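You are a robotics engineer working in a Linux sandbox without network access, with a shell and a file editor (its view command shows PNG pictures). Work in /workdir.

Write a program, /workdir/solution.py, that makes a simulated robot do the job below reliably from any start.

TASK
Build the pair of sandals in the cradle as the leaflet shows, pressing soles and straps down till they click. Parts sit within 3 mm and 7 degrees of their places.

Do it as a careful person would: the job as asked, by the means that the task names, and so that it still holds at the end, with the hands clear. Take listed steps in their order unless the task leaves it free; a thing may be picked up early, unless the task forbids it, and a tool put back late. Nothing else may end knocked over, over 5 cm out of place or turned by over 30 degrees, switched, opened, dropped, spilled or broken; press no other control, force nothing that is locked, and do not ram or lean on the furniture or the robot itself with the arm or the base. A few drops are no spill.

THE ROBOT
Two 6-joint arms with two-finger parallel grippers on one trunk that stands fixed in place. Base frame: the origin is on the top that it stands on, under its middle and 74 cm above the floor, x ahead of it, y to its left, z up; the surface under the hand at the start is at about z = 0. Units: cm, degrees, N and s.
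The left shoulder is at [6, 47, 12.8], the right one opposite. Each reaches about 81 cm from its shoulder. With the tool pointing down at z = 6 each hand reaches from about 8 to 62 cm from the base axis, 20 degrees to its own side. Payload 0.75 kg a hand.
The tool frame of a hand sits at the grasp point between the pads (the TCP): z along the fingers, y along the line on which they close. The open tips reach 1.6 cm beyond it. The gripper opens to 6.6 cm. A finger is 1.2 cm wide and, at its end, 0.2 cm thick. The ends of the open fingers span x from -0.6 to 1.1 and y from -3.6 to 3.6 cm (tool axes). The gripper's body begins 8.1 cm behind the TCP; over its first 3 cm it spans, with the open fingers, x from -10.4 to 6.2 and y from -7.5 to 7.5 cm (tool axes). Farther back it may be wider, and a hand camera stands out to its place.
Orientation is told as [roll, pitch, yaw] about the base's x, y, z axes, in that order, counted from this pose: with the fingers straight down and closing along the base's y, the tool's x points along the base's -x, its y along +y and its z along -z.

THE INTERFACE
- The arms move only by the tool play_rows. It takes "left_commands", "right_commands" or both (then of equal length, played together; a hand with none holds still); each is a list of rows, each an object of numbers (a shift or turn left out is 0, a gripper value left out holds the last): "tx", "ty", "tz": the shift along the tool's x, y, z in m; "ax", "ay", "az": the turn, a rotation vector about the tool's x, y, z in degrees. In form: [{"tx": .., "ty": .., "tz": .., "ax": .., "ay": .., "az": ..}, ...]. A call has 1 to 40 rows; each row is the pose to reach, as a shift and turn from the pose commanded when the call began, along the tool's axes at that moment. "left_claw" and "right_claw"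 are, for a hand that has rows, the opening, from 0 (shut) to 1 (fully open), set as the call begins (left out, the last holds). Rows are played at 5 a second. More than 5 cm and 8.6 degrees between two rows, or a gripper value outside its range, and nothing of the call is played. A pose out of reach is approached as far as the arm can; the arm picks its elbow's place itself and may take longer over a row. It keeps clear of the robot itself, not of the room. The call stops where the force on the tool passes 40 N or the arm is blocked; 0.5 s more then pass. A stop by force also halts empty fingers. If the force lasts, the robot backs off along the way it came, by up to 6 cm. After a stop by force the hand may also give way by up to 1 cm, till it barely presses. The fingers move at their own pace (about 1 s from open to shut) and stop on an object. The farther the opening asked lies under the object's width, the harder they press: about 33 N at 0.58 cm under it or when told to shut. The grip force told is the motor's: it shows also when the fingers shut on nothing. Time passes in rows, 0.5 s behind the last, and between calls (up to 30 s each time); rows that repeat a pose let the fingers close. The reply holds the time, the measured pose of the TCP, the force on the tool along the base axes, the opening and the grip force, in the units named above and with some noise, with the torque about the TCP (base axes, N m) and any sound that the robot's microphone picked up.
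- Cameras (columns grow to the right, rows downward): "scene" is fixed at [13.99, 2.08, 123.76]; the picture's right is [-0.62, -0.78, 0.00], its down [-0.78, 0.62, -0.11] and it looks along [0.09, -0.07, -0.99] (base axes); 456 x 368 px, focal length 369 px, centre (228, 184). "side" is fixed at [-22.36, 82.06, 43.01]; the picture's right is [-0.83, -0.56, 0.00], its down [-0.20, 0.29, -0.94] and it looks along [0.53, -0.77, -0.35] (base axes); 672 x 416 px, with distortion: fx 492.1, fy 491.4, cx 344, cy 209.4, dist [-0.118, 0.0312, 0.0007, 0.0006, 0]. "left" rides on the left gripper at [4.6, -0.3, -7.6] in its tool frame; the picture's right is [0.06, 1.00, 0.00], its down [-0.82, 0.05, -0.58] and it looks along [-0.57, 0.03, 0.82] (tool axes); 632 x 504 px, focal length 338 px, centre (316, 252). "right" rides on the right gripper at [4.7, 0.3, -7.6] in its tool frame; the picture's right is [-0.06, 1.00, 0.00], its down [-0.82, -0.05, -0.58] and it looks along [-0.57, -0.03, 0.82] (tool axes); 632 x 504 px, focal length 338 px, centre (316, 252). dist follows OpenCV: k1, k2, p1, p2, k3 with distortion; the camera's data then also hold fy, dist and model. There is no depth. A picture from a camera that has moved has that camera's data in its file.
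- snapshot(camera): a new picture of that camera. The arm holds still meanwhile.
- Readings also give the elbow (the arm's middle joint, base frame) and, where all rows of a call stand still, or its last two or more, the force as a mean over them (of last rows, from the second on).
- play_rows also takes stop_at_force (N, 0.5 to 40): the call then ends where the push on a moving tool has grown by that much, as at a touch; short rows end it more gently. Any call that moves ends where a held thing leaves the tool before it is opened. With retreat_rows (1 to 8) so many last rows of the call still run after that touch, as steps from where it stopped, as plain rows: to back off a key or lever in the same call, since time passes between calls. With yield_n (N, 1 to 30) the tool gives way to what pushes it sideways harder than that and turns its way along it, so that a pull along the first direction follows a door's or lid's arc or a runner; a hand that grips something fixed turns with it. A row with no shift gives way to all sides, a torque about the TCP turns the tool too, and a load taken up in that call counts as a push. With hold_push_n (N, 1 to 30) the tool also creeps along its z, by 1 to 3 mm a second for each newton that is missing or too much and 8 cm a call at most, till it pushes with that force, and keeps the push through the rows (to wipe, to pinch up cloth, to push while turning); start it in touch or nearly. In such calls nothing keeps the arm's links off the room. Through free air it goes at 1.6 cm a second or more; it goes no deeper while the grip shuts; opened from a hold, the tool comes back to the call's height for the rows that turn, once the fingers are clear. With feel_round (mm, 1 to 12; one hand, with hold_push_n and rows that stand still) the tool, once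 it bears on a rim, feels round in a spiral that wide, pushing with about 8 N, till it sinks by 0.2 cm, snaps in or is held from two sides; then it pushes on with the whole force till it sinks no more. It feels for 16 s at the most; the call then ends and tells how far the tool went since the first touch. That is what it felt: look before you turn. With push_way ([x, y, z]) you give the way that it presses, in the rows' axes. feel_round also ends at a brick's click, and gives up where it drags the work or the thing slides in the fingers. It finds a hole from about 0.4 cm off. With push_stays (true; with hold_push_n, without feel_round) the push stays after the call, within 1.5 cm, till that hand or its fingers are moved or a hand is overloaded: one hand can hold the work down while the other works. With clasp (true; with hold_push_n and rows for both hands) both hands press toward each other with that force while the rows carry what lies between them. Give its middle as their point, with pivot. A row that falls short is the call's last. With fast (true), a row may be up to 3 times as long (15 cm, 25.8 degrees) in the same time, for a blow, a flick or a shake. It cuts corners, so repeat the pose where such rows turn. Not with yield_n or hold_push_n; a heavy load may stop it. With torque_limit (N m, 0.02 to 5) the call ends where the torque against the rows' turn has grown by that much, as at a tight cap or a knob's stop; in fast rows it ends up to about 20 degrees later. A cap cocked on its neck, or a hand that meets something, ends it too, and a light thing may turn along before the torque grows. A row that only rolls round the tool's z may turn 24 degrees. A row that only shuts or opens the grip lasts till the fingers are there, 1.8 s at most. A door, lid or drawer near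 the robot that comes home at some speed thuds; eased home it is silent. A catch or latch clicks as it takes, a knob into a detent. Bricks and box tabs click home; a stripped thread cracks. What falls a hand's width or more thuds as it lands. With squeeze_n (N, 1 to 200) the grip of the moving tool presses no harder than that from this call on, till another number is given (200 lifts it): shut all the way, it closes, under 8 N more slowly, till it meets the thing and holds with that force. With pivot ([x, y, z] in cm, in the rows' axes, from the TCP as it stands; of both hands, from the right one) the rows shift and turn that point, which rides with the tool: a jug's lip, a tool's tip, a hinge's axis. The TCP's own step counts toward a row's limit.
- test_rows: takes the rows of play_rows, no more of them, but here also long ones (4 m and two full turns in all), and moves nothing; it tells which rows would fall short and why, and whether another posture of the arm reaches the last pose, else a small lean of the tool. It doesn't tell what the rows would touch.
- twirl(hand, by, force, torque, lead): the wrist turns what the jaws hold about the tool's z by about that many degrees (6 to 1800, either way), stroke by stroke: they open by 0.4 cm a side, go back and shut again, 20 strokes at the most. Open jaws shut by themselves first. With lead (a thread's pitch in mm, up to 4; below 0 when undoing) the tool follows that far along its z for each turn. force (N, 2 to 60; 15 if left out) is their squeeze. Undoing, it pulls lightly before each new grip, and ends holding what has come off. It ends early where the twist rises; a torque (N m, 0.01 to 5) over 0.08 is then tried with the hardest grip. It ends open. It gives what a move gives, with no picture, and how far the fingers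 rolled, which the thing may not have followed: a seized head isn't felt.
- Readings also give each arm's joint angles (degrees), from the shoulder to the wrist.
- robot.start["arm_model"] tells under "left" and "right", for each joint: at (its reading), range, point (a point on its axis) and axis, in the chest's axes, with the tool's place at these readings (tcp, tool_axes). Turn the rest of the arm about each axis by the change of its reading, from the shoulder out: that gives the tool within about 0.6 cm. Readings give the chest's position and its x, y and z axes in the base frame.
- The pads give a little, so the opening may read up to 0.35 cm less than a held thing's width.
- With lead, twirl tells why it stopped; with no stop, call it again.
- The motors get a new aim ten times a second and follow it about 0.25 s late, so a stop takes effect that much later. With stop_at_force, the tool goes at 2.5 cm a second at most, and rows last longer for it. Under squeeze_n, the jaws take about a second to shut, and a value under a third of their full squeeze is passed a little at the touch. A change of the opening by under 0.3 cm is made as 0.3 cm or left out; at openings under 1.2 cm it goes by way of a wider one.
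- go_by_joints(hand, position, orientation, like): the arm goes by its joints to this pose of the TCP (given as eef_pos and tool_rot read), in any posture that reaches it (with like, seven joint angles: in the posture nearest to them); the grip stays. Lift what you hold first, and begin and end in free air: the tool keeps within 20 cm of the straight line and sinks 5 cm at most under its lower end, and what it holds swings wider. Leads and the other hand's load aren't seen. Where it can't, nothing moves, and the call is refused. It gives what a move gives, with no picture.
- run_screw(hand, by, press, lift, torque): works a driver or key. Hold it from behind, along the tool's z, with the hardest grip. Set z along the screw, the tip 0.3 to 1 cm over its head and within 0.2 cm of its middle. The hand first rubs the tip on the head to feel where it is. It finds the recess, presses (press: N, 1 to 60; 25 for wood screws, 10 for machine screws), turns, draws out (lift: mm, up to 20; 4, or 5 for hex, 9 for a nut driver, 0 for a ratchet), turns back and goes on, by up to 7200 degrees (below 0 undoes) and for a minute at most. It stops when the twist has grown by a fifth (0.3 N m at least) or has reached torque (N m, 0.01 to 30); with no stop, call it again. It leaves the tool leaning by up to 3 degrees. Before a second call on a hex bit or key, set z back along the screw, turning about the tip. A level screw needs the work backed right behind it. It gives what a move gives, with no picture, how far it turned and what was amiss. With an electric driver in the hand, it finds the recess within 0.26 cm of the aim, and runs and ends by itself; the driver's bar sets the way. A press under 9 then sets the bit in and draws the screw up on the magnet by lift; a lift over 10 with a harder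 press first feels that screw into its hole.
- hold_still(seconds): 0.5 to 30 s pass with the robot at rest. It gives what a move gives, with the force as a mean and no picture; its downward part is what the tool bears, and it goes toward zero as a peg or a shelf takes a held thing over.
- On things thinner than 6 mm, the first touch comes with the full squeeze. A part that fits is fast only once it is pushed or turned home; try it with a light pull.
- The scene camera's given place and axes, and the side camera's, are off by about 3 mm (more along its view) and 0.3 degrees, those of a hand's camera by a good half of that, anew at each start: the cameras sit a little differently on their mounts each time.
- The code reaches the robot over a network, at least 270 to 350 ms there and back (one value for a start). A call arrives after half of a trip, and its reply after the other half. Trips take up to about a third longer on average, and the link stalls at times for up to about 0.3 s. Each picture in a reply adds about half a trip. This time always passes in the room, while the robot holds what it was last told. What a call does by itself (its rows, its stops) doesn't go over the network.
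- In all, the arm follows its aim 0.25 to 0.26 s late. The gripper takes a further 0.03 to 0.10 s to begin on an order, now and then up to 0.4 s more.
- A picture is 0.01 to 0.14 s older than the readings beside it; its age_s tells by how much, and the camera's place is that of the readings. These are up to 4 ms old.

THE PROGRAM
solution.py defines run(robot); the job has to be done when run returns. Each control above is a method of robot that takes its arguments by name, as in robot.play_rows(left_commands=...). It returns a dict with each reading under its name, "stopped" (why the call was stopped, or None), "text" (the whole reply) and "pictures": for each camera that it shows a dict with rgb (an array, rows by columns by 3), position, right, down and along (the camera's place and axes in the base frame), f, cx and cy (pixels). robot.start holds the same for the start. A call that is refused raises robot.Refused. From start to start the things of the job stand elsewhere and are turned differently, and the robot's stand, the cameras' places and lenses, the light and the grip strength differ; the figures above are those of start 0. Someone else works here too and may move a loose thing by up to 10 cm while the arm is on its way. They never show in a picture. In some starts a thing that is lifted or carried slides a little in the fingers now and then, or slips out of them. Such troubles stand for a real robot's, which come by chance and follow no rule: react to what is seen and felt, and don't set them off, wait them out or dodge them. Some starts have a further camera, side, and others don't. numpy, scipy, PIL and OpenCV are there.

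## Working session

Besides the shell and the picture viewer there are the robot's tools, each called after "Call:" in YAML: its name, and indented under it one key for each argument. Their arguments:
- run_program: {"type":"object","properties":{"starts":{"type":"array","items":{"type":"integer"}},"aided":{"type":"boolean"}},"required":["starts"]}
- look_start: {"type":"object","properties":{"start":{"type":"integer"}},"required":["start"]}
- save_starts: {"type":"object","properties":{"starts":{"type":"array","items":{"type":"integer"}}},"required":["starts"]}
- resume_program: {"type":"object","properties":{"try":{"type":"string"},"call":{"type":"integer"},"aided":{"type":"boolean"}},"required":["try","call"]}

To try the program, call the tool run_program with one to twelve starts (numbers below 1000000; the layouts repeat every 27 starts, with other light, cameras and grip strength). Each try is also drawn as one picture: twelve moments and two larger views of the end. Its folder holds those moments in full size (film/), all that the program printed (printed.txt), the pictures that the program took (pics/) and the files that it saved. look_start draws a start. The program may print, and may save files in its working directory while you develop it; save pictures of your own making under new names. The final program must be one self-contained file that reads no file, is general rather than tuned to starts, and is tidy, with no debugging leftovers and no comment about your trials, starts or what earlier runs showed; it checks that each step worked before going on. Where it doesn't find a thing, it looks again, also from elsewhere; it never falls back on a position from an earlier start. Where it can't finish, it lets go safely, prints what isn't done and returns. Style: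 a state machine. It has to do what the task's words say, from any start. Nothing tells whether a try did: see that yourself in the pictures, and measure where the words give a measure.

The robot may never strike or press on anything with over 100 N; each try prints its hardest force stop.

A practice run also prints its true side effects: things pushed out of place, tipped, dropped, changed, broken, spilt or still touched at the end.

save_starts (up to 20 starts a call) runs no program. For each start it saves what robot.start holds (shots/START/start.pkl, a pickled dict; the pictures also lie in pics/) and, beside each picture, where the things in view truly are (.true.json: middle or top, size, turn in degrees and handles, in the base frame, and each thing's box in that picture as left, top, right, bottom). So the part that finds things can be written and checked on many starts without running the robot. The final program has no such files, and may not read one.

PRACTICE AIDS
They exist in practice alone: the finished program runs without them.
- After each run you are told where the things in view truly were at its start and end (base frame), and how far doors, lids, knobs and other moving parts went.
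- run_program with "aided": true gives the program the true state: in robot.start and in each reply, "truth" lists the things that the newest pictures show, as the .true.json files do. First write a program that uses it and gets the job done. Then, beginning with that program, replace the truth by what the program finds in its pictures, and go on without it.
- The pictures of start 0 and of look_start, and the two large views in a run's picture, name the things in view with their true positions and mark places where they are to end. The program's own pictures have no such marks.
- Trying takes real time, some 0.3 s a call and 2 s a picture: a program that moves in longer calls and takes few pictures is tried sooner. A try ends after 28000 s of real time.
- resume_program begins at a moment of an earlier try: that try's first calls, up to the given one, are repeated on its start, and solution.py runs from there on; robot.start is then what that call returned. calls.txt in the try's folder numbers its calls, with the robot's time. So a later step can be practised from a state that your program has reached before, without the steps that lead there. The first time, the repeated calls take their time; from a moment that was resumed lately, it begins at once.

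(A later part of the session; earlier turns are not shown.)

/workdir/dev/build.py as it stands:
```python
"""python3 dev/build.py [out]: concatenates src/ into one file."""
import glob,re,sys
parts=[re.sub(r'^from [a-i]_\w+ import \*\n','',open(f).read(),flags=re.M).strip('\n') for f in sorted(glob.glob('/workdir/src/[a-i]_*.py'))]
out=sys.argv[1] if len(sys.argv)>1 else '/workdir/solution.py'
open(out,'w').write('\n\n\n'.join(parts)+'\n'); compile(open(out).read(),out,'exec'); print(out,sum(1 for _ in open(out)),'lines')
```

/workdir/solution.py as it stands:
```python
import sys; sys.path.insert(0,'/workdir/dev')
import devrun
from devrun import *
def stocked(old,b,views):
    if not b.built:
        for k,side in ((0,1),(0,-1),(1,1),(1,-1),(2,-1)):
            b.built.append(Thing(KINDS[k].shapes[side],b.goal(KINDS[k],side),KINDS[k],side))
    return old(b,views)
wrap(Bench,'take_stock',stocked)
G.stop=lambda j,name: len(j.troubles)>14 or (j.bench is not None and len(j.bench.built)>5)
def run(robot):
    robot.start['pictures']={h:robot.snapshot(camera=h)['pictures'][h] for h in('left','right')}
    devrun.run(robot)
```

```bash
cd /workdir; python3 dev/build.py; awk 'length>120' solution.py | wc -l; cp solution.py dev/candidate_047.py; md5sum solution.py; diff dev/candidate_042.py solution.py; python3 -m pyflakes solution.py 2>/dev/null | head
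```

```text
/workdir/solution.py 2444 lines
0
91bc15513b285611fa6eaf6e60978a0e  solution.py
1117a1118,1122
> def room_beside(taken):
>     """For each cell, how far it is from the nearest one that is taken."""
>     return cv2.distanceTransform((~taken).astype(np.uint8), cv2.DIST_L2, 5) * CELL
> 
> 
1831,1832c1836
<         room = cv2.distanceTransform((~taken).astype(np.uint8), cv2.DIST_L2, 5) * CELL
<         spots = level(grid(np.arange(4, 70, 3.0), np.arange(-66, 67, 3.0)), 0)
---
>         room, spots = room_beside(taken), level(grid(np.arange(4, 70, 3.0), np.arange(-66, 67, 3.0)), 0)
1919a1924,1930
> def easiest(arms, tools, costs):
>     if np.isinf(costs).all():
>         raise Trouble("no hand can press there")
>     i, k = np.unravel_index(np.argmin(costs), np.shape(costs))
>     return arms[i], tools[k]
> 
> 
1926,1929c1937,1955
<     if np.isinf(costs).all():
<         raise Trouble("no hand can press there")
<     i, k = np.unravel_index(np.argmin(costs), np.shape(costs))
<     return arms[i], tools[k]
---
>     return easiest(arms, tools, costs)
> 
> 
> def plan_drag(bench, arms, part):
>     """The arm and the tool's pose with the shut fingertips just over a part, and the way to where it has more room."""
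>     others = np.concatenate([thing.cloud for thing in bench.things if thing is not part])
>     ways = put(spin(Z, np.arange(0, 360, 15)), [3.5, 0, 0])
>     room = room_beside(np.maximum(bench.room, height_map(others)) > 0)[cells_of(part.middle + ways)]
>     way = ways[np.argmax(room * bench.holds(part.middle + ways, -3))]
>     cloud = put(part.grounded, part.shape.cloud)
>     top = cloud[cloud[:, Z] > cloud[:, Z].max() - 0.1]
>     ahead, yaw, slant, heading = grid([0, 0.6], np.arange(0, 360, 45), [0, 18, 36, 48], np.arange(0, 360, 30)).T
>     points = top[norm(top - top.mean(0) - np.outer(ahead, unit(way))[:, None], axis=2).argmin(1)] + [0, 0, 0.15]
>     turns = spin(Z, heading) @ spin(Y, slant) @ spin(Z, yaw) @ DOWN
>     corners = put(turns, FINGERTIP[:2])
>     tools = shift(*(points - corners[np.arange(len(turns)), corners[..., Z].argmin(1)]).T) @ turns
>     ends = np.array([tools, shift(*way) @ tools])
>     costs = [bench.obstacles(arm, part).effort(ends, 0).max(0) + slant / 40 + 5 * ahead for arm in arms]
>     return *easiest(arms, tools, costs), way
1951c1977
<         self.troubles, self.moves, self.surveys, self.clicks = [], 0, 0, 0
---
>         self.troubles, self.moves, self.surveys, self.drags, self.clicks = [], 0, 0, 0, 0
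2019a2046,2051
>     def touch_down(self, arm, tool):
>         """Lowers the hand, with its fingers shut, to a pose."""
>         sidestep = arm.sidestep(tool)
>         self.travel(arm, arm.solve(shift(*sidestep) @ raised(tool, HOVER)), 0)
>         arm.sink(0.7 + arm.close_in(shift(*sidestep) @ raised(tool, 0.7), TIP, 0.15)[Z], sidestep)
> 
2104a2137,2138
>         if parts and self.drags < 2 * self.surveys:
>             return self.drag
2108a2143,2154
>     def drag(self):
>         """Draws a part that no hand can take out to where it has more room, with the shut fingertips on its top."""
>         self.drags += 1
>         parts = self.bench.of(self.bench.due, self.bench.loose)
>         part = parts[self.drags % len(parts)]
>         arm, tool, way = plan_drag(self.bench, self.arms, part)
>         self.touch_down(arm, tool)
>         arm.follow(arm.solve(shift(*np.outer(way, np.linspace(0, 1, 12))) @ raised(tool, -0.55)))
>         self.bench.loose.remove(part)
>         self.suspects.append(part.middle + way)
>         return self.search
> 
2326c2372
<     def touch_down(self, x, y, z):
---
>     def point_at(self, x, y, z):
2330,2331c2376
<         self.travel(arm, arm.solve(raised(tool, HOVER)), 0)
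<         arm.sink(0.7 + arm.close_in(raised(tool, 0.7), TIP, 0.15)[Z])
---
>         self.touch_down(arm, tool)
2337c2382
<         tool = self.touch_down(*self.move.part.kind.presses[0])
---
>         tool = self.point_at(*self.move.part.kind.presses[0])
2348c2393
<                 tool = self.touch_down(*point)
---
>                 tool = self.point_at(*point)
```

Call:
run_program:
  starts: [210,297,298,299,300,301,302,303,304,305,306,307]

```text
start 210: the program ran to its end; ended at 1489 s after 774 calls; force stops 0; side effects: none; picture: runs/047_start210/film.png
truly, at the start (base frame, cm): left outsole middle [30.7, 14.7, 0.8], turned 0.0 degrees; heel cushion middle [32.8, 50.7, 0.8], turned -88.0 degrees; right outsole middle [29.5, -18.8, 0.8], turned 173.0 degrees; heel cushion middle [53.3, -45.4, 0.8], turned 10.0 degrees; left cork midsole middle [24.4, 24.2, 0.9], turned -5.0 degrees; left footbed middle [25.1, 35.0, 0.4], turned 12.0 degrees; heel strap middle [43.0, 14.3, 0.9], turned 86.0 degrees; ankle strap middle [60.3, 36.3, 0.8], turned 20.0 degrees; middle strap middle [17.2, 7.9, 0.8], turned -156.0 degrees; toe strap middle [53.4, 34.3, 0.8], turned -156.0 degrees; right cork midsole middle [28.9, -30.2, 0.9], turned -5.0 degrees; right footbed middle [30.8, -40.7, 0.4], turned -2.0 degrees; heel strap middle [33.0, -56.7, 0.9], turned -28.0 degrees; ankle strap middle [36.1, -48.4, 0.8], turned 132.0 degrees; middle strap middle [29.2, -44.3, 1.2], turned -127.0 degrees; toe strap middle [43.3, -24.6, 0.8], turned 30.0 degrees
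truly, at the end (base frame, cm): left outsole middle [32.2, 2.5, 2.0], turned 0.0 degrees; heel cushion middle [26.0, 2.5, 3.4], turned 124.0 degrees; right outsole middle [32.2, -8.6, 2.0], turned 0.0 degrees; heel cushion middle [25.9, -8.6, 3.4], turned -144.0 degrees; left cork midsole middle [32.2, 2.5, 3.0], turned 0.0 degrees; left footbed middle [32.2, 2.5, 3.9], turned 1.0 degrees; heel strap middle [26.4, 2.6, 5.1], turned 0.0 degrees; ankle strap middle [31.6, 2.7, 5.4], turned -180.0 degrees; middle strap middle [34.5, 2.7, 4.9], turned -180.0 degrees; toe strap middle [37.4, 2.4, 4.5], turned -180.0 degrees; right cork midsole middle [32.2, -8.6, 3.0], turned 0.0 degrees; right footbed middle [32.2, -8.6, 3.9], turned 1.0 degrees; heel strap middle [26.3, -8.7, 5.1], turned 0.0 degrees; ankle strap middle [31.5, -8.8, 5.4], turned -180.0 degrees; middle strap middle [34.4, -8.7, 4.9], turned -179.0 degrees; toe strap middle [37.3, -8.4, 4.5], turned -179.0 degrees
Both sandals are built.
Slides in the fingers: 1. Troubles: none.

start 297: the program ran to its end; ended at 1347 s after 682 calls; force stops 0; side effects: none; picture: runs/047_start297/film.png
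truly, at the start (base frame, cm): left outsole middle [25.0, 8.5, 0.8], turned -3.0 degrees; heel cushion middle [22.3, 42.5, 0.8], turned -6.0 degrees; right outsole middle [21.1, -24.1, 0.8], turned 175.0 degrees; heel cushion middle [24.3, -63.4, 0.8], turned -152.0 degrees; left cork midsole middle [24.4, 19.6, 0.9], turned 5.0 degrees; left footbed middle [13.8, 29.2, 0.4], turned -4.0 degrees; heel strap middle [1.5, 28.0, 0.9], turned 0.0 degrees; ankle strap middle [56.3, 38.8, 0.8], turned 138.0 degrees; middle strap middle [50.5, 21.3, 0.8], turned 147.0 degrees; toe strap middle [29.3, 32.6, 0.8], turned 53.0 degrees; right cork midsole middle [25.4, -36.2, 0.9], turned -5.0 degrees; right footbed middle [26.4, -49.3, 0.4], turned 5.0 degrees; heel strap middle [41.3, -57.1, 0.9], turned 57.0 degrees; ankle strap middle [43.3, -15.0, 0.8], turned -165.0 degrees; middle strap middle [51.7, -47.8, 0.8], turned 104.0 degrees; toe strap middle [31.5, -50.3, 1.5], turned 58.0 degrees
truly, at the end (base frame, cm): left outsole middle [27.2, -2.4, 2.0], turned 0.0 degrees; heel cushion middle [20.9, -2.4, 3.4], turned -20.0 degrees; right outsole middle [27.2, -13.5, 2.0], turned 0.0 degrees; heel cushion middle [20.9, -13.7, 3.4], turned 170.0 degrees; left cork midsole middle [27.2, -2.4, 3.0], turned 0.0 degrees; left footbed middle [27.2, -2.4, 3.9], turned 0.0 degrees; heel strap middle [21.3, -2.3, 5.1], turned 1.0 degrees; ankle strap middle [26.5, -2.2, 5.4], turned 179.0 degrees; middle strap middle [29.4, -2.3, 4.9], turned 180.0 degrees; toe strap middle [32.3, -2.5, 4.5], turned -179.0 degrees; right cork midsole middle [27.2, -13.5, 3.0], turned 0.0 degrees; right footbed middle [27.2, -13.6, 3.9], turned 1.0 degrees; heel strap middle [21.4, -13.7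, 5.1], turned 0.0 degrees; ankle strap middle [26.5, -13.8, 5.4], turned -179.0 degrees; middle strap middle [29.4, -13.7, 4.9], turned -179.0 degrees; toe strap middle [32.4, -13.4, 4.5], turned -180.0 degrees
Both sandals are built.
Slides in the fingers: 0. Troubles: none.

start 298: the program ran to its end; ended at 1513 s after 786 calls; force stops 0; side effects: none; picture: runs/047_start298/film.png
truly, at the start (base frame, cm): left outsole middle [28.9, 14.8, 0.8], turned -5.0 degrees; heel cushion middle [50.4, 35.3, 0.8], turned -11.0 degrees; right outsole middle [29.1, -20.4, 0.8], turned -2.0 degrees; heel cushion middle [46.7, -52.1, 0.8], turned -86.0 degrees; left cork midsole middle [25.6, 24.6, 0.9], turned 3.0 degrees; left footbed middle [26.3, 36.8, 0.4], turned -4.0 degrees; heel strap middle [53.5, 27.5, 0.9], turned -123.0 degrees; ankle strap middle [60.2, 34.9, 0.8], turned 133.0 degrees; middle strap middle [45.5, 5.0, 0.8], turned 48.0 degrees; toe strap middle [29.5, 50.6, 0.8], turned 64.0 degrees; right cork midsole middle [30.7, -30.6, 0.9], turned 0.0 degrees; right footbed middle [24.6, -41.2, 0.4], turned -12.0 degrees; heel strap middle [45.0, -59.2, 0.9], turned 161.0 degrees; ankle strap middle [25.7, -39.5, 1.6], turned 77.0 degrees; middle strap middle [59.3, -37.7, 0.8], turned -137.0 degrees; toe strap middle [23.9, -52.4, 0.8], turned 8.0 degrees
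truly, at the end (base frame, cm): left outsole middle [32.2, 2.6, 2.0], turned 0.0 degrees; heel cushion middle [26.0, 2.7, 3.4], turned -23.0 degrees; right outsole middle [32.1, -8.6, 2.0], turned 0.0 degrees; heel cushion middle [25.9, -8.6, 3.4], turned 118.0 degrees; left cork midsole middle [32.2, 2.6, 3.0], turned 0.0 degrees; left footbed middle [32.2, 2.6, 3.9], turned 0.0 degrees; heel strap middle [26.4, 2.7, 5.1], turned 0.0 degrees; ankle strap middle [31.6, 2.8, 5.4], turned -180.0 degrees; middle strap middle [34.5, 2.8, 4.9], turned 180.0 degrees; toe strap middle [37.4, 2.5, 4.5], turned 179.0 degrees; right cork midsole middle [32.1, -8.6, 3.0], turned 0.0 degrees; right footbed middle [32.1, -8.6, 3.9], turned 0.0 degrees; heel strap middle [26.3, -8.7, 5.1], turned 0.0 degrees; ankle strap middle [31.5, -8.8, 5.4], turned 179.0 degrees; middle strap middle [34.4, -8.7, 4.9], turned -180.0 degrees; toe strap middle [37.3, -8.5, 4.5], turned -180.0 degrees
Both sandals are built.
Slides in the fingers: 0. Troubles: none.

start 299: the program ran to its end; ended at 1447 s after 752 calls; force stops 0; side effects: none; picture: runs/047_start299/film.png
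truly, at the start (base frame, cm): left outsole middle [26.9, 13.2, 0.8], turned -18.0 degrees; heel cushion middle [27.7, 41.3, 0.8], turned 85.0 degrees; right outsole middle [27.8, -19.5, 0.8], turned -6.0 degrees; heel cushion middle [39.4, -59.7, 0.8], turned -167.0 degrees; left cork midsole middle [30.0, 24.4, 0.9], turned 2.0 degrees; left footbed middle [28.3, 33.7, 0.4], turned -1.0 degrees; heel strap middle [36.1, 42.2, 0.9], turned 129.0 degrees; ankle strap middle [54.3, 42.8, 0.8], turned 50.0 degrees; middle strap middle [56.7, 26.1, 0.8], turned -123.0 degrees; toe strap middle [42.4, 18.7, 0.8], turned 5.0 degrees; right cork midsole middle [18.2, -31.5, 0.9], turned -4.0 degrees; right footbed middle [26.0, -43.0, 0.4], turned -11.0 degrees; heel strap middle [24.6, -44.8, 1.4], turned 175.0 degrees; ankle strap middle [63.0, -42.7, 0.8], turned 107.0 degrees; middle strap middle [29.0, -53.1, 0.8], turned -94.0 degrees; toe strap middle [19.7, -54.7, 0.8], turned 64.0 degrees
truly, at the end (base frame, cm): left outsole middle [32.3, 2.5, 2.0], turned 0.0 degrees; heel cushion middle [26.0, 2.5, 3.4], turned 34.0 degrees; right outsole middle [32.1, -8.6, 2.0], turned 0.0 degrees; heel cushion middle [25.9, -8.7, 3.4], turned 63.0 degrees; left cork midsole middle [32.3, 2.5, 3.0], turned 0.0 degrees; left footbed middle [32.3, 2.6, 3.9], turned 0.0 degrees; heel strap middle [26.4, 2.6, 5.1], turned 1.0 degrees; ankle strap middle [31.6, 2.8, 5.4], turned 180.0 degrees; middle strap middle [34.5, 2.7, 4.9], turned 180.0 degrees; toe strap middle [37.4, 2.4, 4.5], turned 180.0 degrees; right cork midsole middle [32.1, -8.6, 3.0], turned 0.0 degrees; right footbed middle [32.1, -8.6, 3.9], turned 0.0 degrees; heel strap middle [26.3, -8.8, 5.1],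 turned 0.0 degrees; ankle strap middle [31.5, -8.8, 5.4], turned -180.0 degrees; middle strap middle [34.4, -8.8, 4.9], turned -180.0 degrees; toe strap middle [37.3, -8.5, 4.5], turned -180.0 degrees
Both sandals are built.
Slides in the fingers: 0. Troubles: the footbed isn't where it was.

start 300: the program ran to its end; ended at 1499 s after 772 calls; force stops 0; side effects: none; picture: runs/047_start300/film.png
truly, at the start (base frame, cm): left outsole middle [22.2, 12.9, 0.8], turned 5.0 degrees; heel cushion middle [20.2, 49.0, 0.8], turned -8.0 degrees; right outsole middle [46.1, -6.4, 0.8], turned -89.0 degrees; heel cushion middle [41.6, -58.5, 0.8], turned 58.0 degrees; left cork midsole middle [28.7, 22.8, 0.9], turned -4.0 degrees; left footbed middle [30.7, 34.6, 0.4], turned 0.0 degrees; heel strap middle [42.9, 33.4, 1.6], turned -173.0 degrees; ankle strap middle [26.1, 32.0, 1.4], turned -90.0 degrees; middle strap middle [40.1, 12.8, 2.4], turned 170.0 degrees; toe strap middle [55.0, 28.4, 0.8], turned -42.0 degrees; right cork midsole middle [28.4, -22.4, 0.9], turned 5.0 degrees; right footbed middle [29.6, -38.6, 0.4], turned 7.0 degrees; heel strap middle [56.8, -30.2, 0.9], turned -84.0 degrees; ankle strap middle [38.4, -51.3, 0.8], turned 131.0 degrees; middle strap middle [50.5, -45.3, 2.4], turned 11.0 degrees; toe strap middle [22.3, -43.4, 1.2], turned -118.0 degrees
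truly, at the end (base frame, cm): left outsole middle [32.3, 2.6, 2.0], turned 0.0 degrees; heel cushion middle [26.0, 2.6, 3.4], turned 6.0 degrees; right outsole middle [32.3, -8.5, 2.0], turned 0.0 degrees; heel cushion middle [26.0, -8.6, 3.4], turned 55.0 degrees; left cork midsole middle [32.3, 2.6, 3.0], turned 0.0 degrees; left footbed middle [32.3, 2.6, 3.9], turned 0.0 degrees; heel strap middle [26.4, 2.7, 5.1], turned 0.0 degrees; ankle strap middle [31.6, 2.8, 5.4], turned 179.0 degrees; middle strap middle [34.5, 2.8, 4.9], turned 180.0 degrees; toe strap middle [37.4, 2.4, 4.5], turned 180.0 degrees; right cork midsole middle [32.3, -8.5, 3.0], turned 0.0 degrees; right footbed middle [32.3, -8.5, 3.9], turned 0.0 degrees; heel strap middle [26.4, -8.7, 5.1], turned 0.0 degrees; ankle strap middle [31.6, -8.7, 5.4], turned -180.0 degrees; middle strap middle [34.5, -8.7, 4.9], turned -180.0 degrees; toe strap middle [37.4, -8.4, 4.5], turned 0.0 degrees
Both sandals are built.
Slides in the fingers: 1. Troubles: the cork midsole isn't where it was; stopped in row 9 (right hand): the held thing left the tool; the commanded pose is now the measured one; the toe strap isn't in the fingers.

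start 301: the program ran to its end; ended at 1392 s after 719 calls; force stops 0; side effects: none; picture: runs/047_start301/film.png
truly, at the start (base frame, cm): left outsole middle [16.1, 13.2, 0.8], turned 12.0 degrees; heel cushion middle [42.2, 27.0, 0.8], turned -40.0 degrees; right outsole middle [26.7, -25.9, 0.8], turned -85.0 degrees; heel cushion middle [52.3, -40.8, 0.8], turned 145.0 degrees; left cork midsole middle [29.3, 23.7, 0.9], turned -1.0 degrees; left footbed middle [21.7, 36.3, 0.4], turned -4.0 degrees; heel strap middle [9.6, 21.6, 0.9], turned 112.0 degrees; ankle strap middle [41.1, -22.1, 0.8], turned -21.0 degrees; middle strap middle [56.9, 23.6, 0.8], turned -119.0 degrees; toe strap middle [63.7, 39.8, 0.8], turned -67.0 degrees; right cork midsole middle [27.3, -53.9, 0.9], turned 28.0 degrees; right footbed middle [30.7, -40.6, 0.4], turned 0.0 degrees; heel strap middle [66.6, -38.7, 0.9], turned -132.0 degrees; ankle strap middle [15.0, -5.9, 0.8], turned 159.0 degrees; middle strap middle [36.7, 14.6, 0.8], turned 17.0 degrees; toe strap middle [44.9, -52.4, 0.8], turned -48.0 degrees
truly, at the end (base frame, cm): left outsole middle [32.3, 2.6, 2.0], turned 0.0 degrees; heel cushion middle [26.0, 2.7, 3.4], turned -82.0 degrees; right outsole middle [32.3, -8.5, 2.0], turned 0.0 degrees; heel cushion middle [25.9, -8.5, 3.4], turned 100.0 degrees; left cork midsole middle [32.3, 2.6, 3.0], turned 0.0 degrees; left footbed middle [32.3, 2.6, 3.9], turned 0.0 degrees; heel strap middle [26.4, 2.7, 5.1], turned 1.0 degrees; ankle strap middle [31.6, -8.7, 5.4], turned -180.0 degrees; middle strap middle [34.5, 2.8, 4.9], turned 180.0 degrees; toe strap middle [37.4, 2.5, 4.5], turned 179.0 degrees; right cork midsole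 middle [32.3, -8.5, 3.0], turned 0.0 degrees; right footbed middle [32.3, -8.5, 3.9], turned 0.0 degrees; heel strap middle [26.4, -8.6, 5.1], turned 0.0 degrees; ankle strap middle [31.6, 2.8, 5.4], turned -179.0 degrees; middle strap middle [34.5, -8.7, 4.9], turned 180.0 degrees; toe strap middle [37.4, -8.5, 4.5], turned 179.0 degrees
Both sandals are built.
Slides in the fingers: 0. Troubles: none.

start 302: the program ran to its end; ended at 1461 s after 734 calls; force stops 0; side effects: none; picture: runs/047_start302/film.png
truly, at the start (base frame, cm): left outsole middle [24.1, 13.3, 0.8], turned 19.0 degrees; heel cushion middle [57.2, 21.0, 0.8], turned -31.0 degrees; right outsole middle [27.7, -27.5, 0.8], turned -25.0 degrees; heel cushion middle [59.5, -38.6, 0.8], turned -60.0 degrees; left cork midsole middle [29.7, 25.0, 0.9], turned -2.0 degrees; left footbed middle [27.1, 38.7, 0.4], turned -28.0 degrees; heel strap middle [59.7, 48.2, 0.9], turned -112.0 degrees; ankle strap middle [31.6, 44.2, 0.8], turned 39.0 degrees; middle strap middle [46.8, -8.6, 0.8], turned -143.0 degrees; toe strap middle [60.4, 30.0, 0.8], turned 153.0 degrees; right cork midsole middle [30.2, -55.0, 0.9], turned 90.0 degrees; right footbed middle [31.4, -39.6, 0.4], turned 1.0 degrees; heel strap middle [46.1, -31.8, 1.6], turned 159.0 degrees; ankle strap middle [46.9, 2.3, 0.8], turned 59.0 degrees; middle strap middle [44.3, -53.7, 0.8], turned 63.0 degrees; toe strap middle [23.3, -41.1, 1.2], turned -116.0 degrees
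truly, at the end (base frame, cm): left outsole middle [32.2, 2.5, 2.0], turned 0.0 degrees; heel cushion middle [26.0, 2.5, 3.4], turned -126.0 degrees; right outsole middle [32.2, -8.6, 2.0], turned 0.0 degrees; heel cushion middle [25.9, -8.6, 3.4], turned -116.0 degrees; left cork midsole middle [32.2, 2.5, 3.0], turned 0.0 degrees; left footbed middle [32.2, 2.5, 3.9], turned 0.0 degrees; heel strap middle [26.4, 2.6, 5.1], turned 0.0 degrees; ankle strap middle [31.6, 2.7, 5.4], turned 179.0 degrees; middle strap middle [34.5, 2.7, 4.9], turned -180.0 degrees; toe strap middle [37.4, 2.4, 4.5], turned -180.0 degrees; right cork midsole middle [32.2, -8.6, 3.0], turned 0.0 degrees; right footbed middle [32.2, -8.6, 3.9], turned 0.0 degrees; heel strap middle [26.3, -8.7, 5.1], turned 0.0 degrees; ankle strap middle [31.5, -8.8, 5.4], turned 180.0 degrees; middle strap middle [34.4, -8.7, 4.9], turned 180.0 degrees; toe strap middle [37.3, -8.4, 4.5], turned 179.0 degrees
Both sandals are built.
Slides in the fingers: 1. Troubles: none.

start 303: the program ran to its end; ended at 1498 s after 765 calls; force stops 0; side effects: none; picture: runs/047_start303/film.png
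truly, at the start (base frame, cm): left outsole middle [25.7, 15.2, 0.8], turned -176.0 degrees; heel cushion middle [29.3, 42.1, 0.8], turned 90.0 degrees; right outsole middle [31.2, -20.2, 0.8], turned -12.0 degrees; heel cushion middle [34.5, -56.9, 0.8], turned -147.0 degrees; left cork midsole middle [25.1, 24.6, 0.9], turned -1.0 degrees; left footbed middle [28.0, 34.9, 0.4], turned -5.0 degrees; heel strap middle [41.1, 42.4, 0.9], turned 178.0 degrees; ankle strap middle [48.4, 50.0, 0.8], turned -52.0 degrees; middle strap middle [62.3, 21.9, 0.8], turned -164.0 degrees; toe strap middle [11.5, 30.0, 0.8], turned 86.0 degrees; right cork midsole middle [30.7, -30.7, 0.9], turned 0.0 degrees; right footbed middle [30.7, -40.6, 0.4], turned 0.0 degrees; heel strap middle [60.3, -41.5, 0.9], turned -83.0 degrees; ankle strap middle [29.8, -49.3, 0.8], turned -104.0 degrees; middle strap middle [63.0, -34.8, 0.8], turned -125.0 degrees; toe strap middle [21.2, -38.4, 1.2], turned 154.0 degrees
truly, at the end (base frame, cm): left outsole middle [32.2, 2.6, 2.0], turned 0.0 degrees; heel cushion middle [26.0, 2.7, 3.4], turned 61.0 degrees; right outsole middle [32.1, -8.6, 2.0], turned 0.0 degrees; heel cushion middle [25.9, -8.6, 3.4], turned 39.0 degrees; left cork midsole middle [32.2, 2.6, 3.0], turned 0.0 degrees; left footbed middle [32.2, 2.6, 3.9], turned 0.0 degrees; heel strap middle [26.3, 2.7, 5.1], turned 0.0 degrees; ankle strap middle [31.5, 2.8, 5.4], turned -180.0 degrees; middle strap middle [34.4, 2.8, 4.9], turned 180.0 degrees; toe strap middle [37.3, 2.5, 4.5], turned -180.0 degrees; right cork midsole middle [32.1, -8.6, 3.0], turned -1.0 degrees; right footbed middle [32.1, -8.6, 3.9], turned -1.0 degrees; heel strap middle [26.3, -8.7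, 5.1], turned -1.0 degrees; ankle strap middle [31.5, -8.8, 5.4], turned -180.0 degrees; middle strap middle [34.4, -8.8, 4.9], turned 180.0 degrees; toe strap middle [37.3, -8.5, 4.5], turned 179.0 degrees
Both sandals are built.
Slides in the fingers: 1. Troubles: the middle strap isn't where it was.

start 304: the program ran to its end; ended at 1432 s after 752 calls; force stops 0; side effects: none; picture: runs/047_start304/film.png
truly, at the start (base frame, cm): left outsole middle [20.4, 12.4, 0.8], turned 163.0 degrees; heel cushion middle [54.1, 34.2, 0.8], turned -36.0 degrees; right outsole middle [33.4, -21.6, 0.8], turned -4.0 degrees; heel cushion middle [53.4, -38.5, 0.8], turned 160.0 degrees; left cork midsole middle [29.0, 24.7, 0.9], turned -4.0 degrees; left footbed middle [29.8, 34.5, 0.4], turned 0.0 degrees; heel strap middle [58.8, 39.4, 0.9], turned 84.0 degrees; ankle strap middle [47.8, -0.4, 0.8], turned -98.0 degrees; middle strap middle [40.5, 34.9, 1.2], turned -2.0 degrees; toe strap middle [32.4, 46.4, 0.8], turned -144.0 degrees; right cork midsole middle [10.6, -29.3, 0.9], turned 6.0 degrees; right footbed middle [34.5, -38.0, 0.4], turned -10.0 degrees; heel strap middle [32.7, -52.6, 0.9], turned 119.0 degrees; ankle strap middle [47.6, -12.7, 0.8], turned -12.0 degrees; middle strap middle [42.2, -47.2, 0.8], turned -37.0 degrees; toe strap middle [28.2, -35.1, 1.2], turned 134.0 degrees
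truly, at the end (base frame, cm): left outsole middle [32.2, 2.6, 2.0], turned 1.0 degrees; heel cushion middle [25.9, 2.5, 3.4], turned -36.0 degrees; right outsole middle [32.2, -8.6, 2.0], turned 0.0 degrees; heel cushion middle [25.9, -8.6, 3.4], turned 145.0 degrees; left cork midsole middle [32.2, 2.6, 3.0], turned 1.0 degrees; left footbed middle [32.2, 2.6, 3.9], turned 0.0 degrees; heel strap middle [26.3, 2.6, 5.1], turned 1.0 degrees; ankle strap middle [31.5, 2.8, 5.4], turned -180.0 degrees; middle strap middle [34.4, 2.8, 4.9], turned -180.0 degrees; toe strap middle [37.3, 2.5, 4.5], turned -180.0 degrees; right cork midsole middle [32.2, -8.6, 3.0], turned 0.0 degrees; right footbed middle [32.2, -8.6, 3.9], turned 0.0 degrees; heel strap middle [26.3, -8.7, 5.1], turned -1.0 degrees; ankle strap middle [31.5, -8.8, 5.4], turned -180.0 degrees; middle strap middle [34.4, -8.8, 4.9], turned -180.0 degrees; toe strap middle [37.3, -8.5, 4.5], turned -180.0 degrees
Both sandals are built.
Slides in the fingers: 0. Troubles: the footbed isn't where it was; the middle strap isn't where it was; the middle strap isn't where it was.

start 305: the program ran to its end; ended at 1454 s after 766 calls; force stops 1, the hardest at 40 N; side effects: none; picture: runs/047_start305/film.png
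truly, at the start (base frame, cm): left outsole middle [26.8, 20.4, 0.8], turned -4.0 degrees; heel cushion middle [12.1, 3.4, 0.8], turned -65.0 degrees; right outsole middle [16.8, -15.6, 0.8], turned 2.0 degrees; heel cushion middle [47.1, -43.3, 0.8], turned 20.0 degrees; left cork midsole middle [28.8, 30.5, 0.9], turned 2.0 degrees; left footbed middle [25.7, 39.6, 0.4], turned 0.0 degrees; heel strap middle [34.5, 43.7, 0.9], turned -125.0 degrees; ankle strap middle [24.1, 49.9, 0.8], turned 158.0 degrees; middle strap middle [8.4, 22.4, 0.8], turned 70.0 degrees; toe strap middle [42.1, 47.0, 2.0], turned 69.0 degrees; right cork midsole middle [24.5, -25.4, 0.9], turned -1.0 degrees; right footbed middle [25.7, -35.6, 0.4], turned 0.0 degrees; heel strap middle [20.9, -52.6, 0.9], turned -50.0 degrees; ankle strap middle [34.9, -34.0, 1.3], turned 27.0 degrees; middle strap middle [25.8, -34.1, 1.5], turned 47.0 degrees; toe strap middle [24.7, -42.3, 0.8], turned -20.0 degrees
truly, at the end (base frame, cm): left outsole middle [27.2, 7.5, 2.0], turned -1.0 degrees; heel cushion middle [21.0, 7.7, 3.4], turned 144.0 degrees; right outsole middle [27.2, -3.5, 2.0], turned 0.0 degrees; heel cushion middle [20.9, -3.6, 3.4], turned 13.0 degrees; left cork midsole middle [27.2, 7.5, 3.0], turned 0.0 degrees; left footbed middle [27.2, 7.5, 3.9], turned -1.0 degrees; heel strap middle [21.4, 7.7, 5.1], turned 0.0 degrees; ankle strap middle [26.6, 7.8, 5.4], turned 179.0 degrees; middle strap middle [29.5, 7.7, 4.9], turned 180.0 degrees; toe strap middle [32.4, 7.4, 4.5], turned 180.0 degrees; right cork midsole middle [27.2, -3.5, 3.0], turned 0.0 degrees; right footbed middle [27.2, -3.5, 3.9], turned 1.0 degrees; heel strap middle [21.3, -3.7, 5.1], turned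 0.0 degrees; ankle strap middle [26.5, -3.7, 5.4], turned -180.0 degrees; middle strap middle [29.4, -3.7, 4.9], turned -179.0 degrees; toe strap middle [32.3, -3.4, 4.5], turned -180.0 degrees
Both sandals are built.
Slides in the fingers: 1. Troubles: the outsole isn't where it was.

start 306: the program ran to its end; ended at 1434 s after 700 calls; force stops 0; side effects: none; picture: runs/047_start306/film.png
truly, at the start (base frame, cm): left outsole middle [33.9, 15.4, 0.8], turned -4.0 degrees; heel cushion middle [51.8, 24.5, 0.8], turned 150.0 degrees; right outsole middle [33.3, -19.8, 0.8], turned 1.0 degrees; heel cushion middle [20.9, -52.5, 0.8], turned 177.0 degrees; left cork midsole middle [30.9, 24.9, 0.9], turned -2.0 degrees; left footbed middle [25.6, 35.9, 0.4], turned 12.0 degrees; heel strap middle [38.7, 36.5, 0.9], turned -96.0 degrees; ankle strap middle [47.7, -1.2, 0.8], turned 41.0 degrees; middle strap middle [50.7, 45.6, 0.8], turned -65.0 degrees; toe strap middle [33.7, 48.0, 0.8], turned -160.0 degrees; right cork midsole middle [30.2, -29.7, 0.9], turned -5.0 degrees; right footbed middle [28.8, -41.8, 0.4], turned -8.0 degrees; heel strap middle [13.3, -31.6, 0.9], turned -119.0 degrees; ankle strap middle [48.2, -10.4, 0.8], turned -102.0 degrees; middle strap middle [34.2, -39.4, 1.3], turned 82.0 degrees; toe strap middle [59.1, -28.9, 0.8], turned -7.0 degrees
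truly, at the end (base frame, cm): left outsole middle [32.3, 2.6, 2.0], turned 0.0 degrees; heel cushion middle [26.0, 2.7, 3.4], turned -7.0 degrees; right outsole middle [32.3, -8.5, 2.0], turned 0.0 degrees; heel cushion middle [26.0, -8.5, 3.4], turned 31.0 degrees; left cork midsole middle [32.3, 2.6, 3.0], turned 0.0 degrees; left footbed middle [32.3, 2.6, 3.9], turned 0.0 degrees; heel strap middle [26.4, 2.7, 5.1], turned 0.0 degrees; ankle strap middle [31.6, 2.8, 5.4], turned 180.0 degrees; middle strap middle [34.5, 2.8, 4.9], turned 180.0 degrees; toe strap middle [37.4, 2.5, 4.5], turned 180.0 degrees; right cork midsole middle [32.3, -8.5, 3.0], turned 0.0 degrees; right footbed middle [32.3, -8.5, 3.9], turned 0.0 degrees; heel strap middle [26.4, -8.6, 5.1], turned 0.0 degrees; ankle strap middle [31.6, -8.7, 5.4], turned 180.0 degrees; middle strap middle [34.5, -8.7, 4.9], turned 180.0 degrees; toe strap middle [37.4, -8.4, 4.5], turned -180.0 degrees
Both sandals are built.
Slides in the fingers: 0. Troubles: the ankle strap isn't where it was.

start 307: the program ran to its end; ended at 1431 s after 739 calls; force stops 0; side effects: none; picture: runs/047_start307/film.png
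truly, at the start (base frame, cm): left outsole middle [28.5, 13.9, 0.8], turned 5.0 degrees; heel cushion middle [11.3, 36.1, 0.8], turned 164.0 degrees; right outsole middle [29.0, -20.1, 0.8], turned -4.0 degrees; heel cushion middle [56.2, -44.0, 0.8], turned -105.0 degrees; left cork midsole middle [26.8, 25.1, 0.9], turned -4.0 degrees; left footbed middle [25.5, 34.8, 0.4], turned 5.0 degrees; heel strap middle [38.8, 34.6, 0.9], turned 75.0 degrees; ankle strap middle [42.4, 16.6, 0.8], turned 6.0 degrees; middle strap middle [37.7, 44.9, 0.8], turned 77.0 degrees; toe strap middle [61.1, 36.8, 0.8], turned -7.0 degrees; right cork midsole middle [27.0, -31.0, 0.9], turned -7.0 degrees; right footbed middle [24.7, -43.2, 0.4], turned 10.0 degrees; heel strap middle [57.0, -26.6, 0.9], turned -51.0 degrees; ankle strap middle [14.2, -1.4, 0.8], turned -142.0 degrees; middle strap middle [46.0, 3.1, 0.8], turned 82.0 degrees; toe strap middle [33.9, -54.7, 0.8], turned 166.0 degrees
truly, at the end (base frame, cm): left outsole middle [32.2, 2.6, 2.0], turned 0.0 degrees; heel cushion middle [25.9, 2.6, 3.4], turned -114.0 degrees; right outsole middle [32.2, -8.6, 2.0], turned 0.0 degrees; heel cushion middle [26.0, -8.6, 3.4], turned 102.0 degrees; left cork midsole middle [32.2, 2.6, 3.0], turned 0.0 degrees; left footbed middle [32.2, 2.6, 3.9], turned 0.0 degrees; heel strap middle [26.3, 2.7, 5.1], turned 0.0 degrees; ankle strap middle [31.5, 2.8, 5.4], turned 179.0 degrees; middle strap middle [34.4, 2.7, 4.9], turned -180.0 degrees; toe strap middle [37.4, 2.5, 4.5], turned 180.0 degrees; right cork midsole middle [32.2, -8.6, 3.0], turned 0.0 degrees; right footbed middle [32.2, -8.6, 3.9], turned 0.0 degrees; heel strap middle [26.3, -8.7, 5.1], turned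 0.0 degrees; ankle strap middle [31.5, -8.8, 5.4], turned 179.0 degrees; middle strap middle [34.4, -8.8, 4.9], turned 180.0 degrees; toe strap middle [37.3, -8.5, 4.5], turned 180.0 degrees
Both sandals are built.
Slides in the fingers: 1. Troubles: the heel cushion isn't where it was.
```

```bash
cd /workdir; md5sum solution.py dev/candidate_047.py; wc -l solution.py; ls runs | tail -15; ls runs/047_start300
```

```text
91bc15513b285611fa6eaf6e60978a0e  solution.py
91bc15513b285611fa6eaf6e60978a0e  dev/candidate_047.py
2444 solution.py
045_start6
045_start7
046_start210
047_start210
047_start297
047_start298
047_start299
047_start300
047_start301
047_start302
047_start303
047_start304
047_start305
047_start306
047_start307
calls.txt
film
film.png
pics
printed.txt
solution.py
```

```bash
cd /workdir; cat runs/047_start300/printed.txt | head -120; echo ------; cat runs/047_start305/printed.txt | head -120
```

```text
Both sandals are built.
Slides in the fingers: 1. Troubles: the cork midsole isn't where it was; stopped in row 9 (right hand): the held thing left the tool; the commanded pose is now the measured one; the toe strap isn't in the fingers.
------
Both sandals are built.
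Slides in the fingers: 1. Troubles: the outsole isn't where it was.
```

View /workdir/runs/047_start300/film.png

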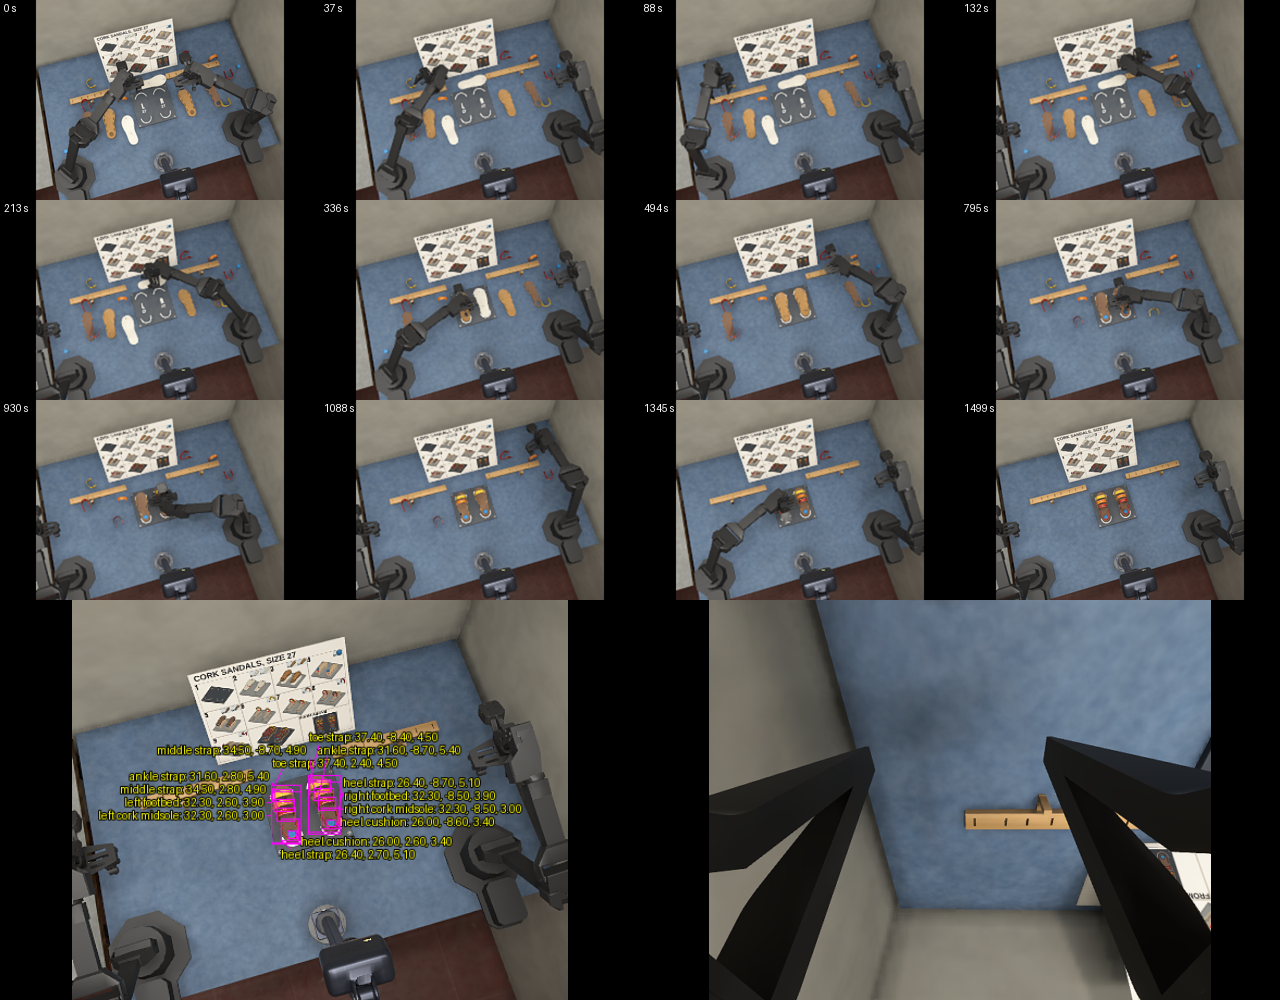

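```bash
cd /workdir; grep -n -i "force\|stopped" runs/047_start305/calls.txt | head -40; head -5 runs/047_start305/calls.txt; ls runs/047_start305/pics | wc -l; ls runs/047_start300/film
```

```text
1 0.9 s go_by_joints
2 4.6 s play_rows
3 5.6 s go_by_joints
4 8.6 s play_rows
5 9.6 s play_rows
336
00_0s.png
01_37s.png
02_88s.png
03_132s.png
04_213s.png
05_336s.png
06_494s.png
07_795s.png
08_930s.png
09_1088s.png
10_1345s.png
11_1499s.png
```

View /workdir/start0/pics/000_side.png

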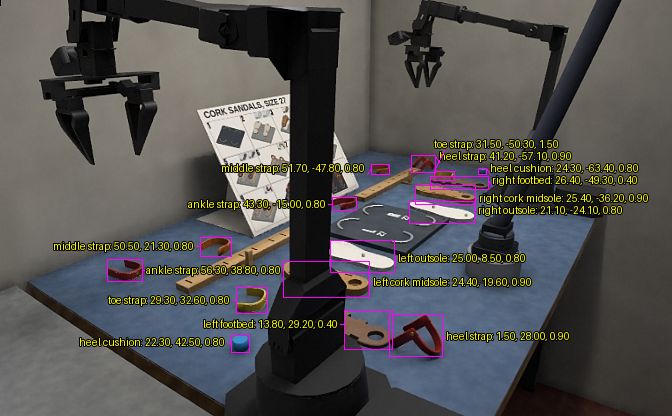

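```bash
cd /workdir; ls runs/047_start300/pics | grep -v json | tail -40; grep -n "turns" solution.py | head -20
```

```text
544_left.png
548_left.png
552_left.png
556_left.png
572_left.png
576_left.png
581_left.png
583_left.png
587_left.png
608_right.png
612_right.png
616_right.png
619_right.png
623_right.png
640_right.png
644_right.png
648_right.png
651_right.png
658_right.png
675_left.png
679_left.png
683_left.png
686_left.png
693_left.png
703_left.png
722_left.png
726_left.png
730_left.png
733_left.png
743_left.png
757_left.png
777_right.png
784_right.png
789_right.png
792_right.png
801_right.png
805_right.png
809_right.png
812_right.png
819_right.png
301:def resting(shape, *turns):
303:    poses = [turn @ shift(*-shape.middle) for turn in turns]
542:        def best_of(turns):
543:            turned = rays @ Rotation.from_rotvec(turns, degrees=True).as_matrix()
545:            return scores.max(), turns[scores.argmax()]
568:    of them are fitted; the rest only hide. Returns the numbers and, per view, how many edge points show and fit.
797:        Returns by how much it is off."""
850:    skews: tuple = (0,)  # of the tool against that line; the part turns by as much when the pads close
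900:    rests: list  # the turns in which it can lie
901:    turns: np.ndarray  # the turns that leave it the same
909:    halfway: dict = None  # by cost: further turns to put it down in, on its way to the first of its rests
952:    turns = spin(Z, np.arange(0, 360, 24))
954:                np.r_[turns, turns @ shift(z=CUSHION) @ DOWN], (*POCKET, SOLE_TOP - 0.9), 0.9, [0.55, 0.1], 0.4, 15,
958:def strap(name, shape, pinches, rests, turns, presses, halfway=None):
960:    return Kind(name, dict.fromkeys((1, -1), shape), pinches, rests, turns, place, 0.96 + FOOTBED,
1032:        ups = (np.array(self.kind.rests)[:, None] @ self.kind.turns)[..., Z, :3].reshape(-1, 3) @ self.pose[:3, :3].T
1044:        offsets = put(self.pose, self.shape.corners) - put(pose @ self.kind.turns, self.shape.corners)
1437:    """Lays the edges of a shape on those in the views. Returns its pose and how many edge points show and fit."""
1664:        Returns the motion from where the sandal of this side should be to where this arm finds it.
1698:        sideways = 0.55 if len(part.kind.turns) > 2 else 0.3
```

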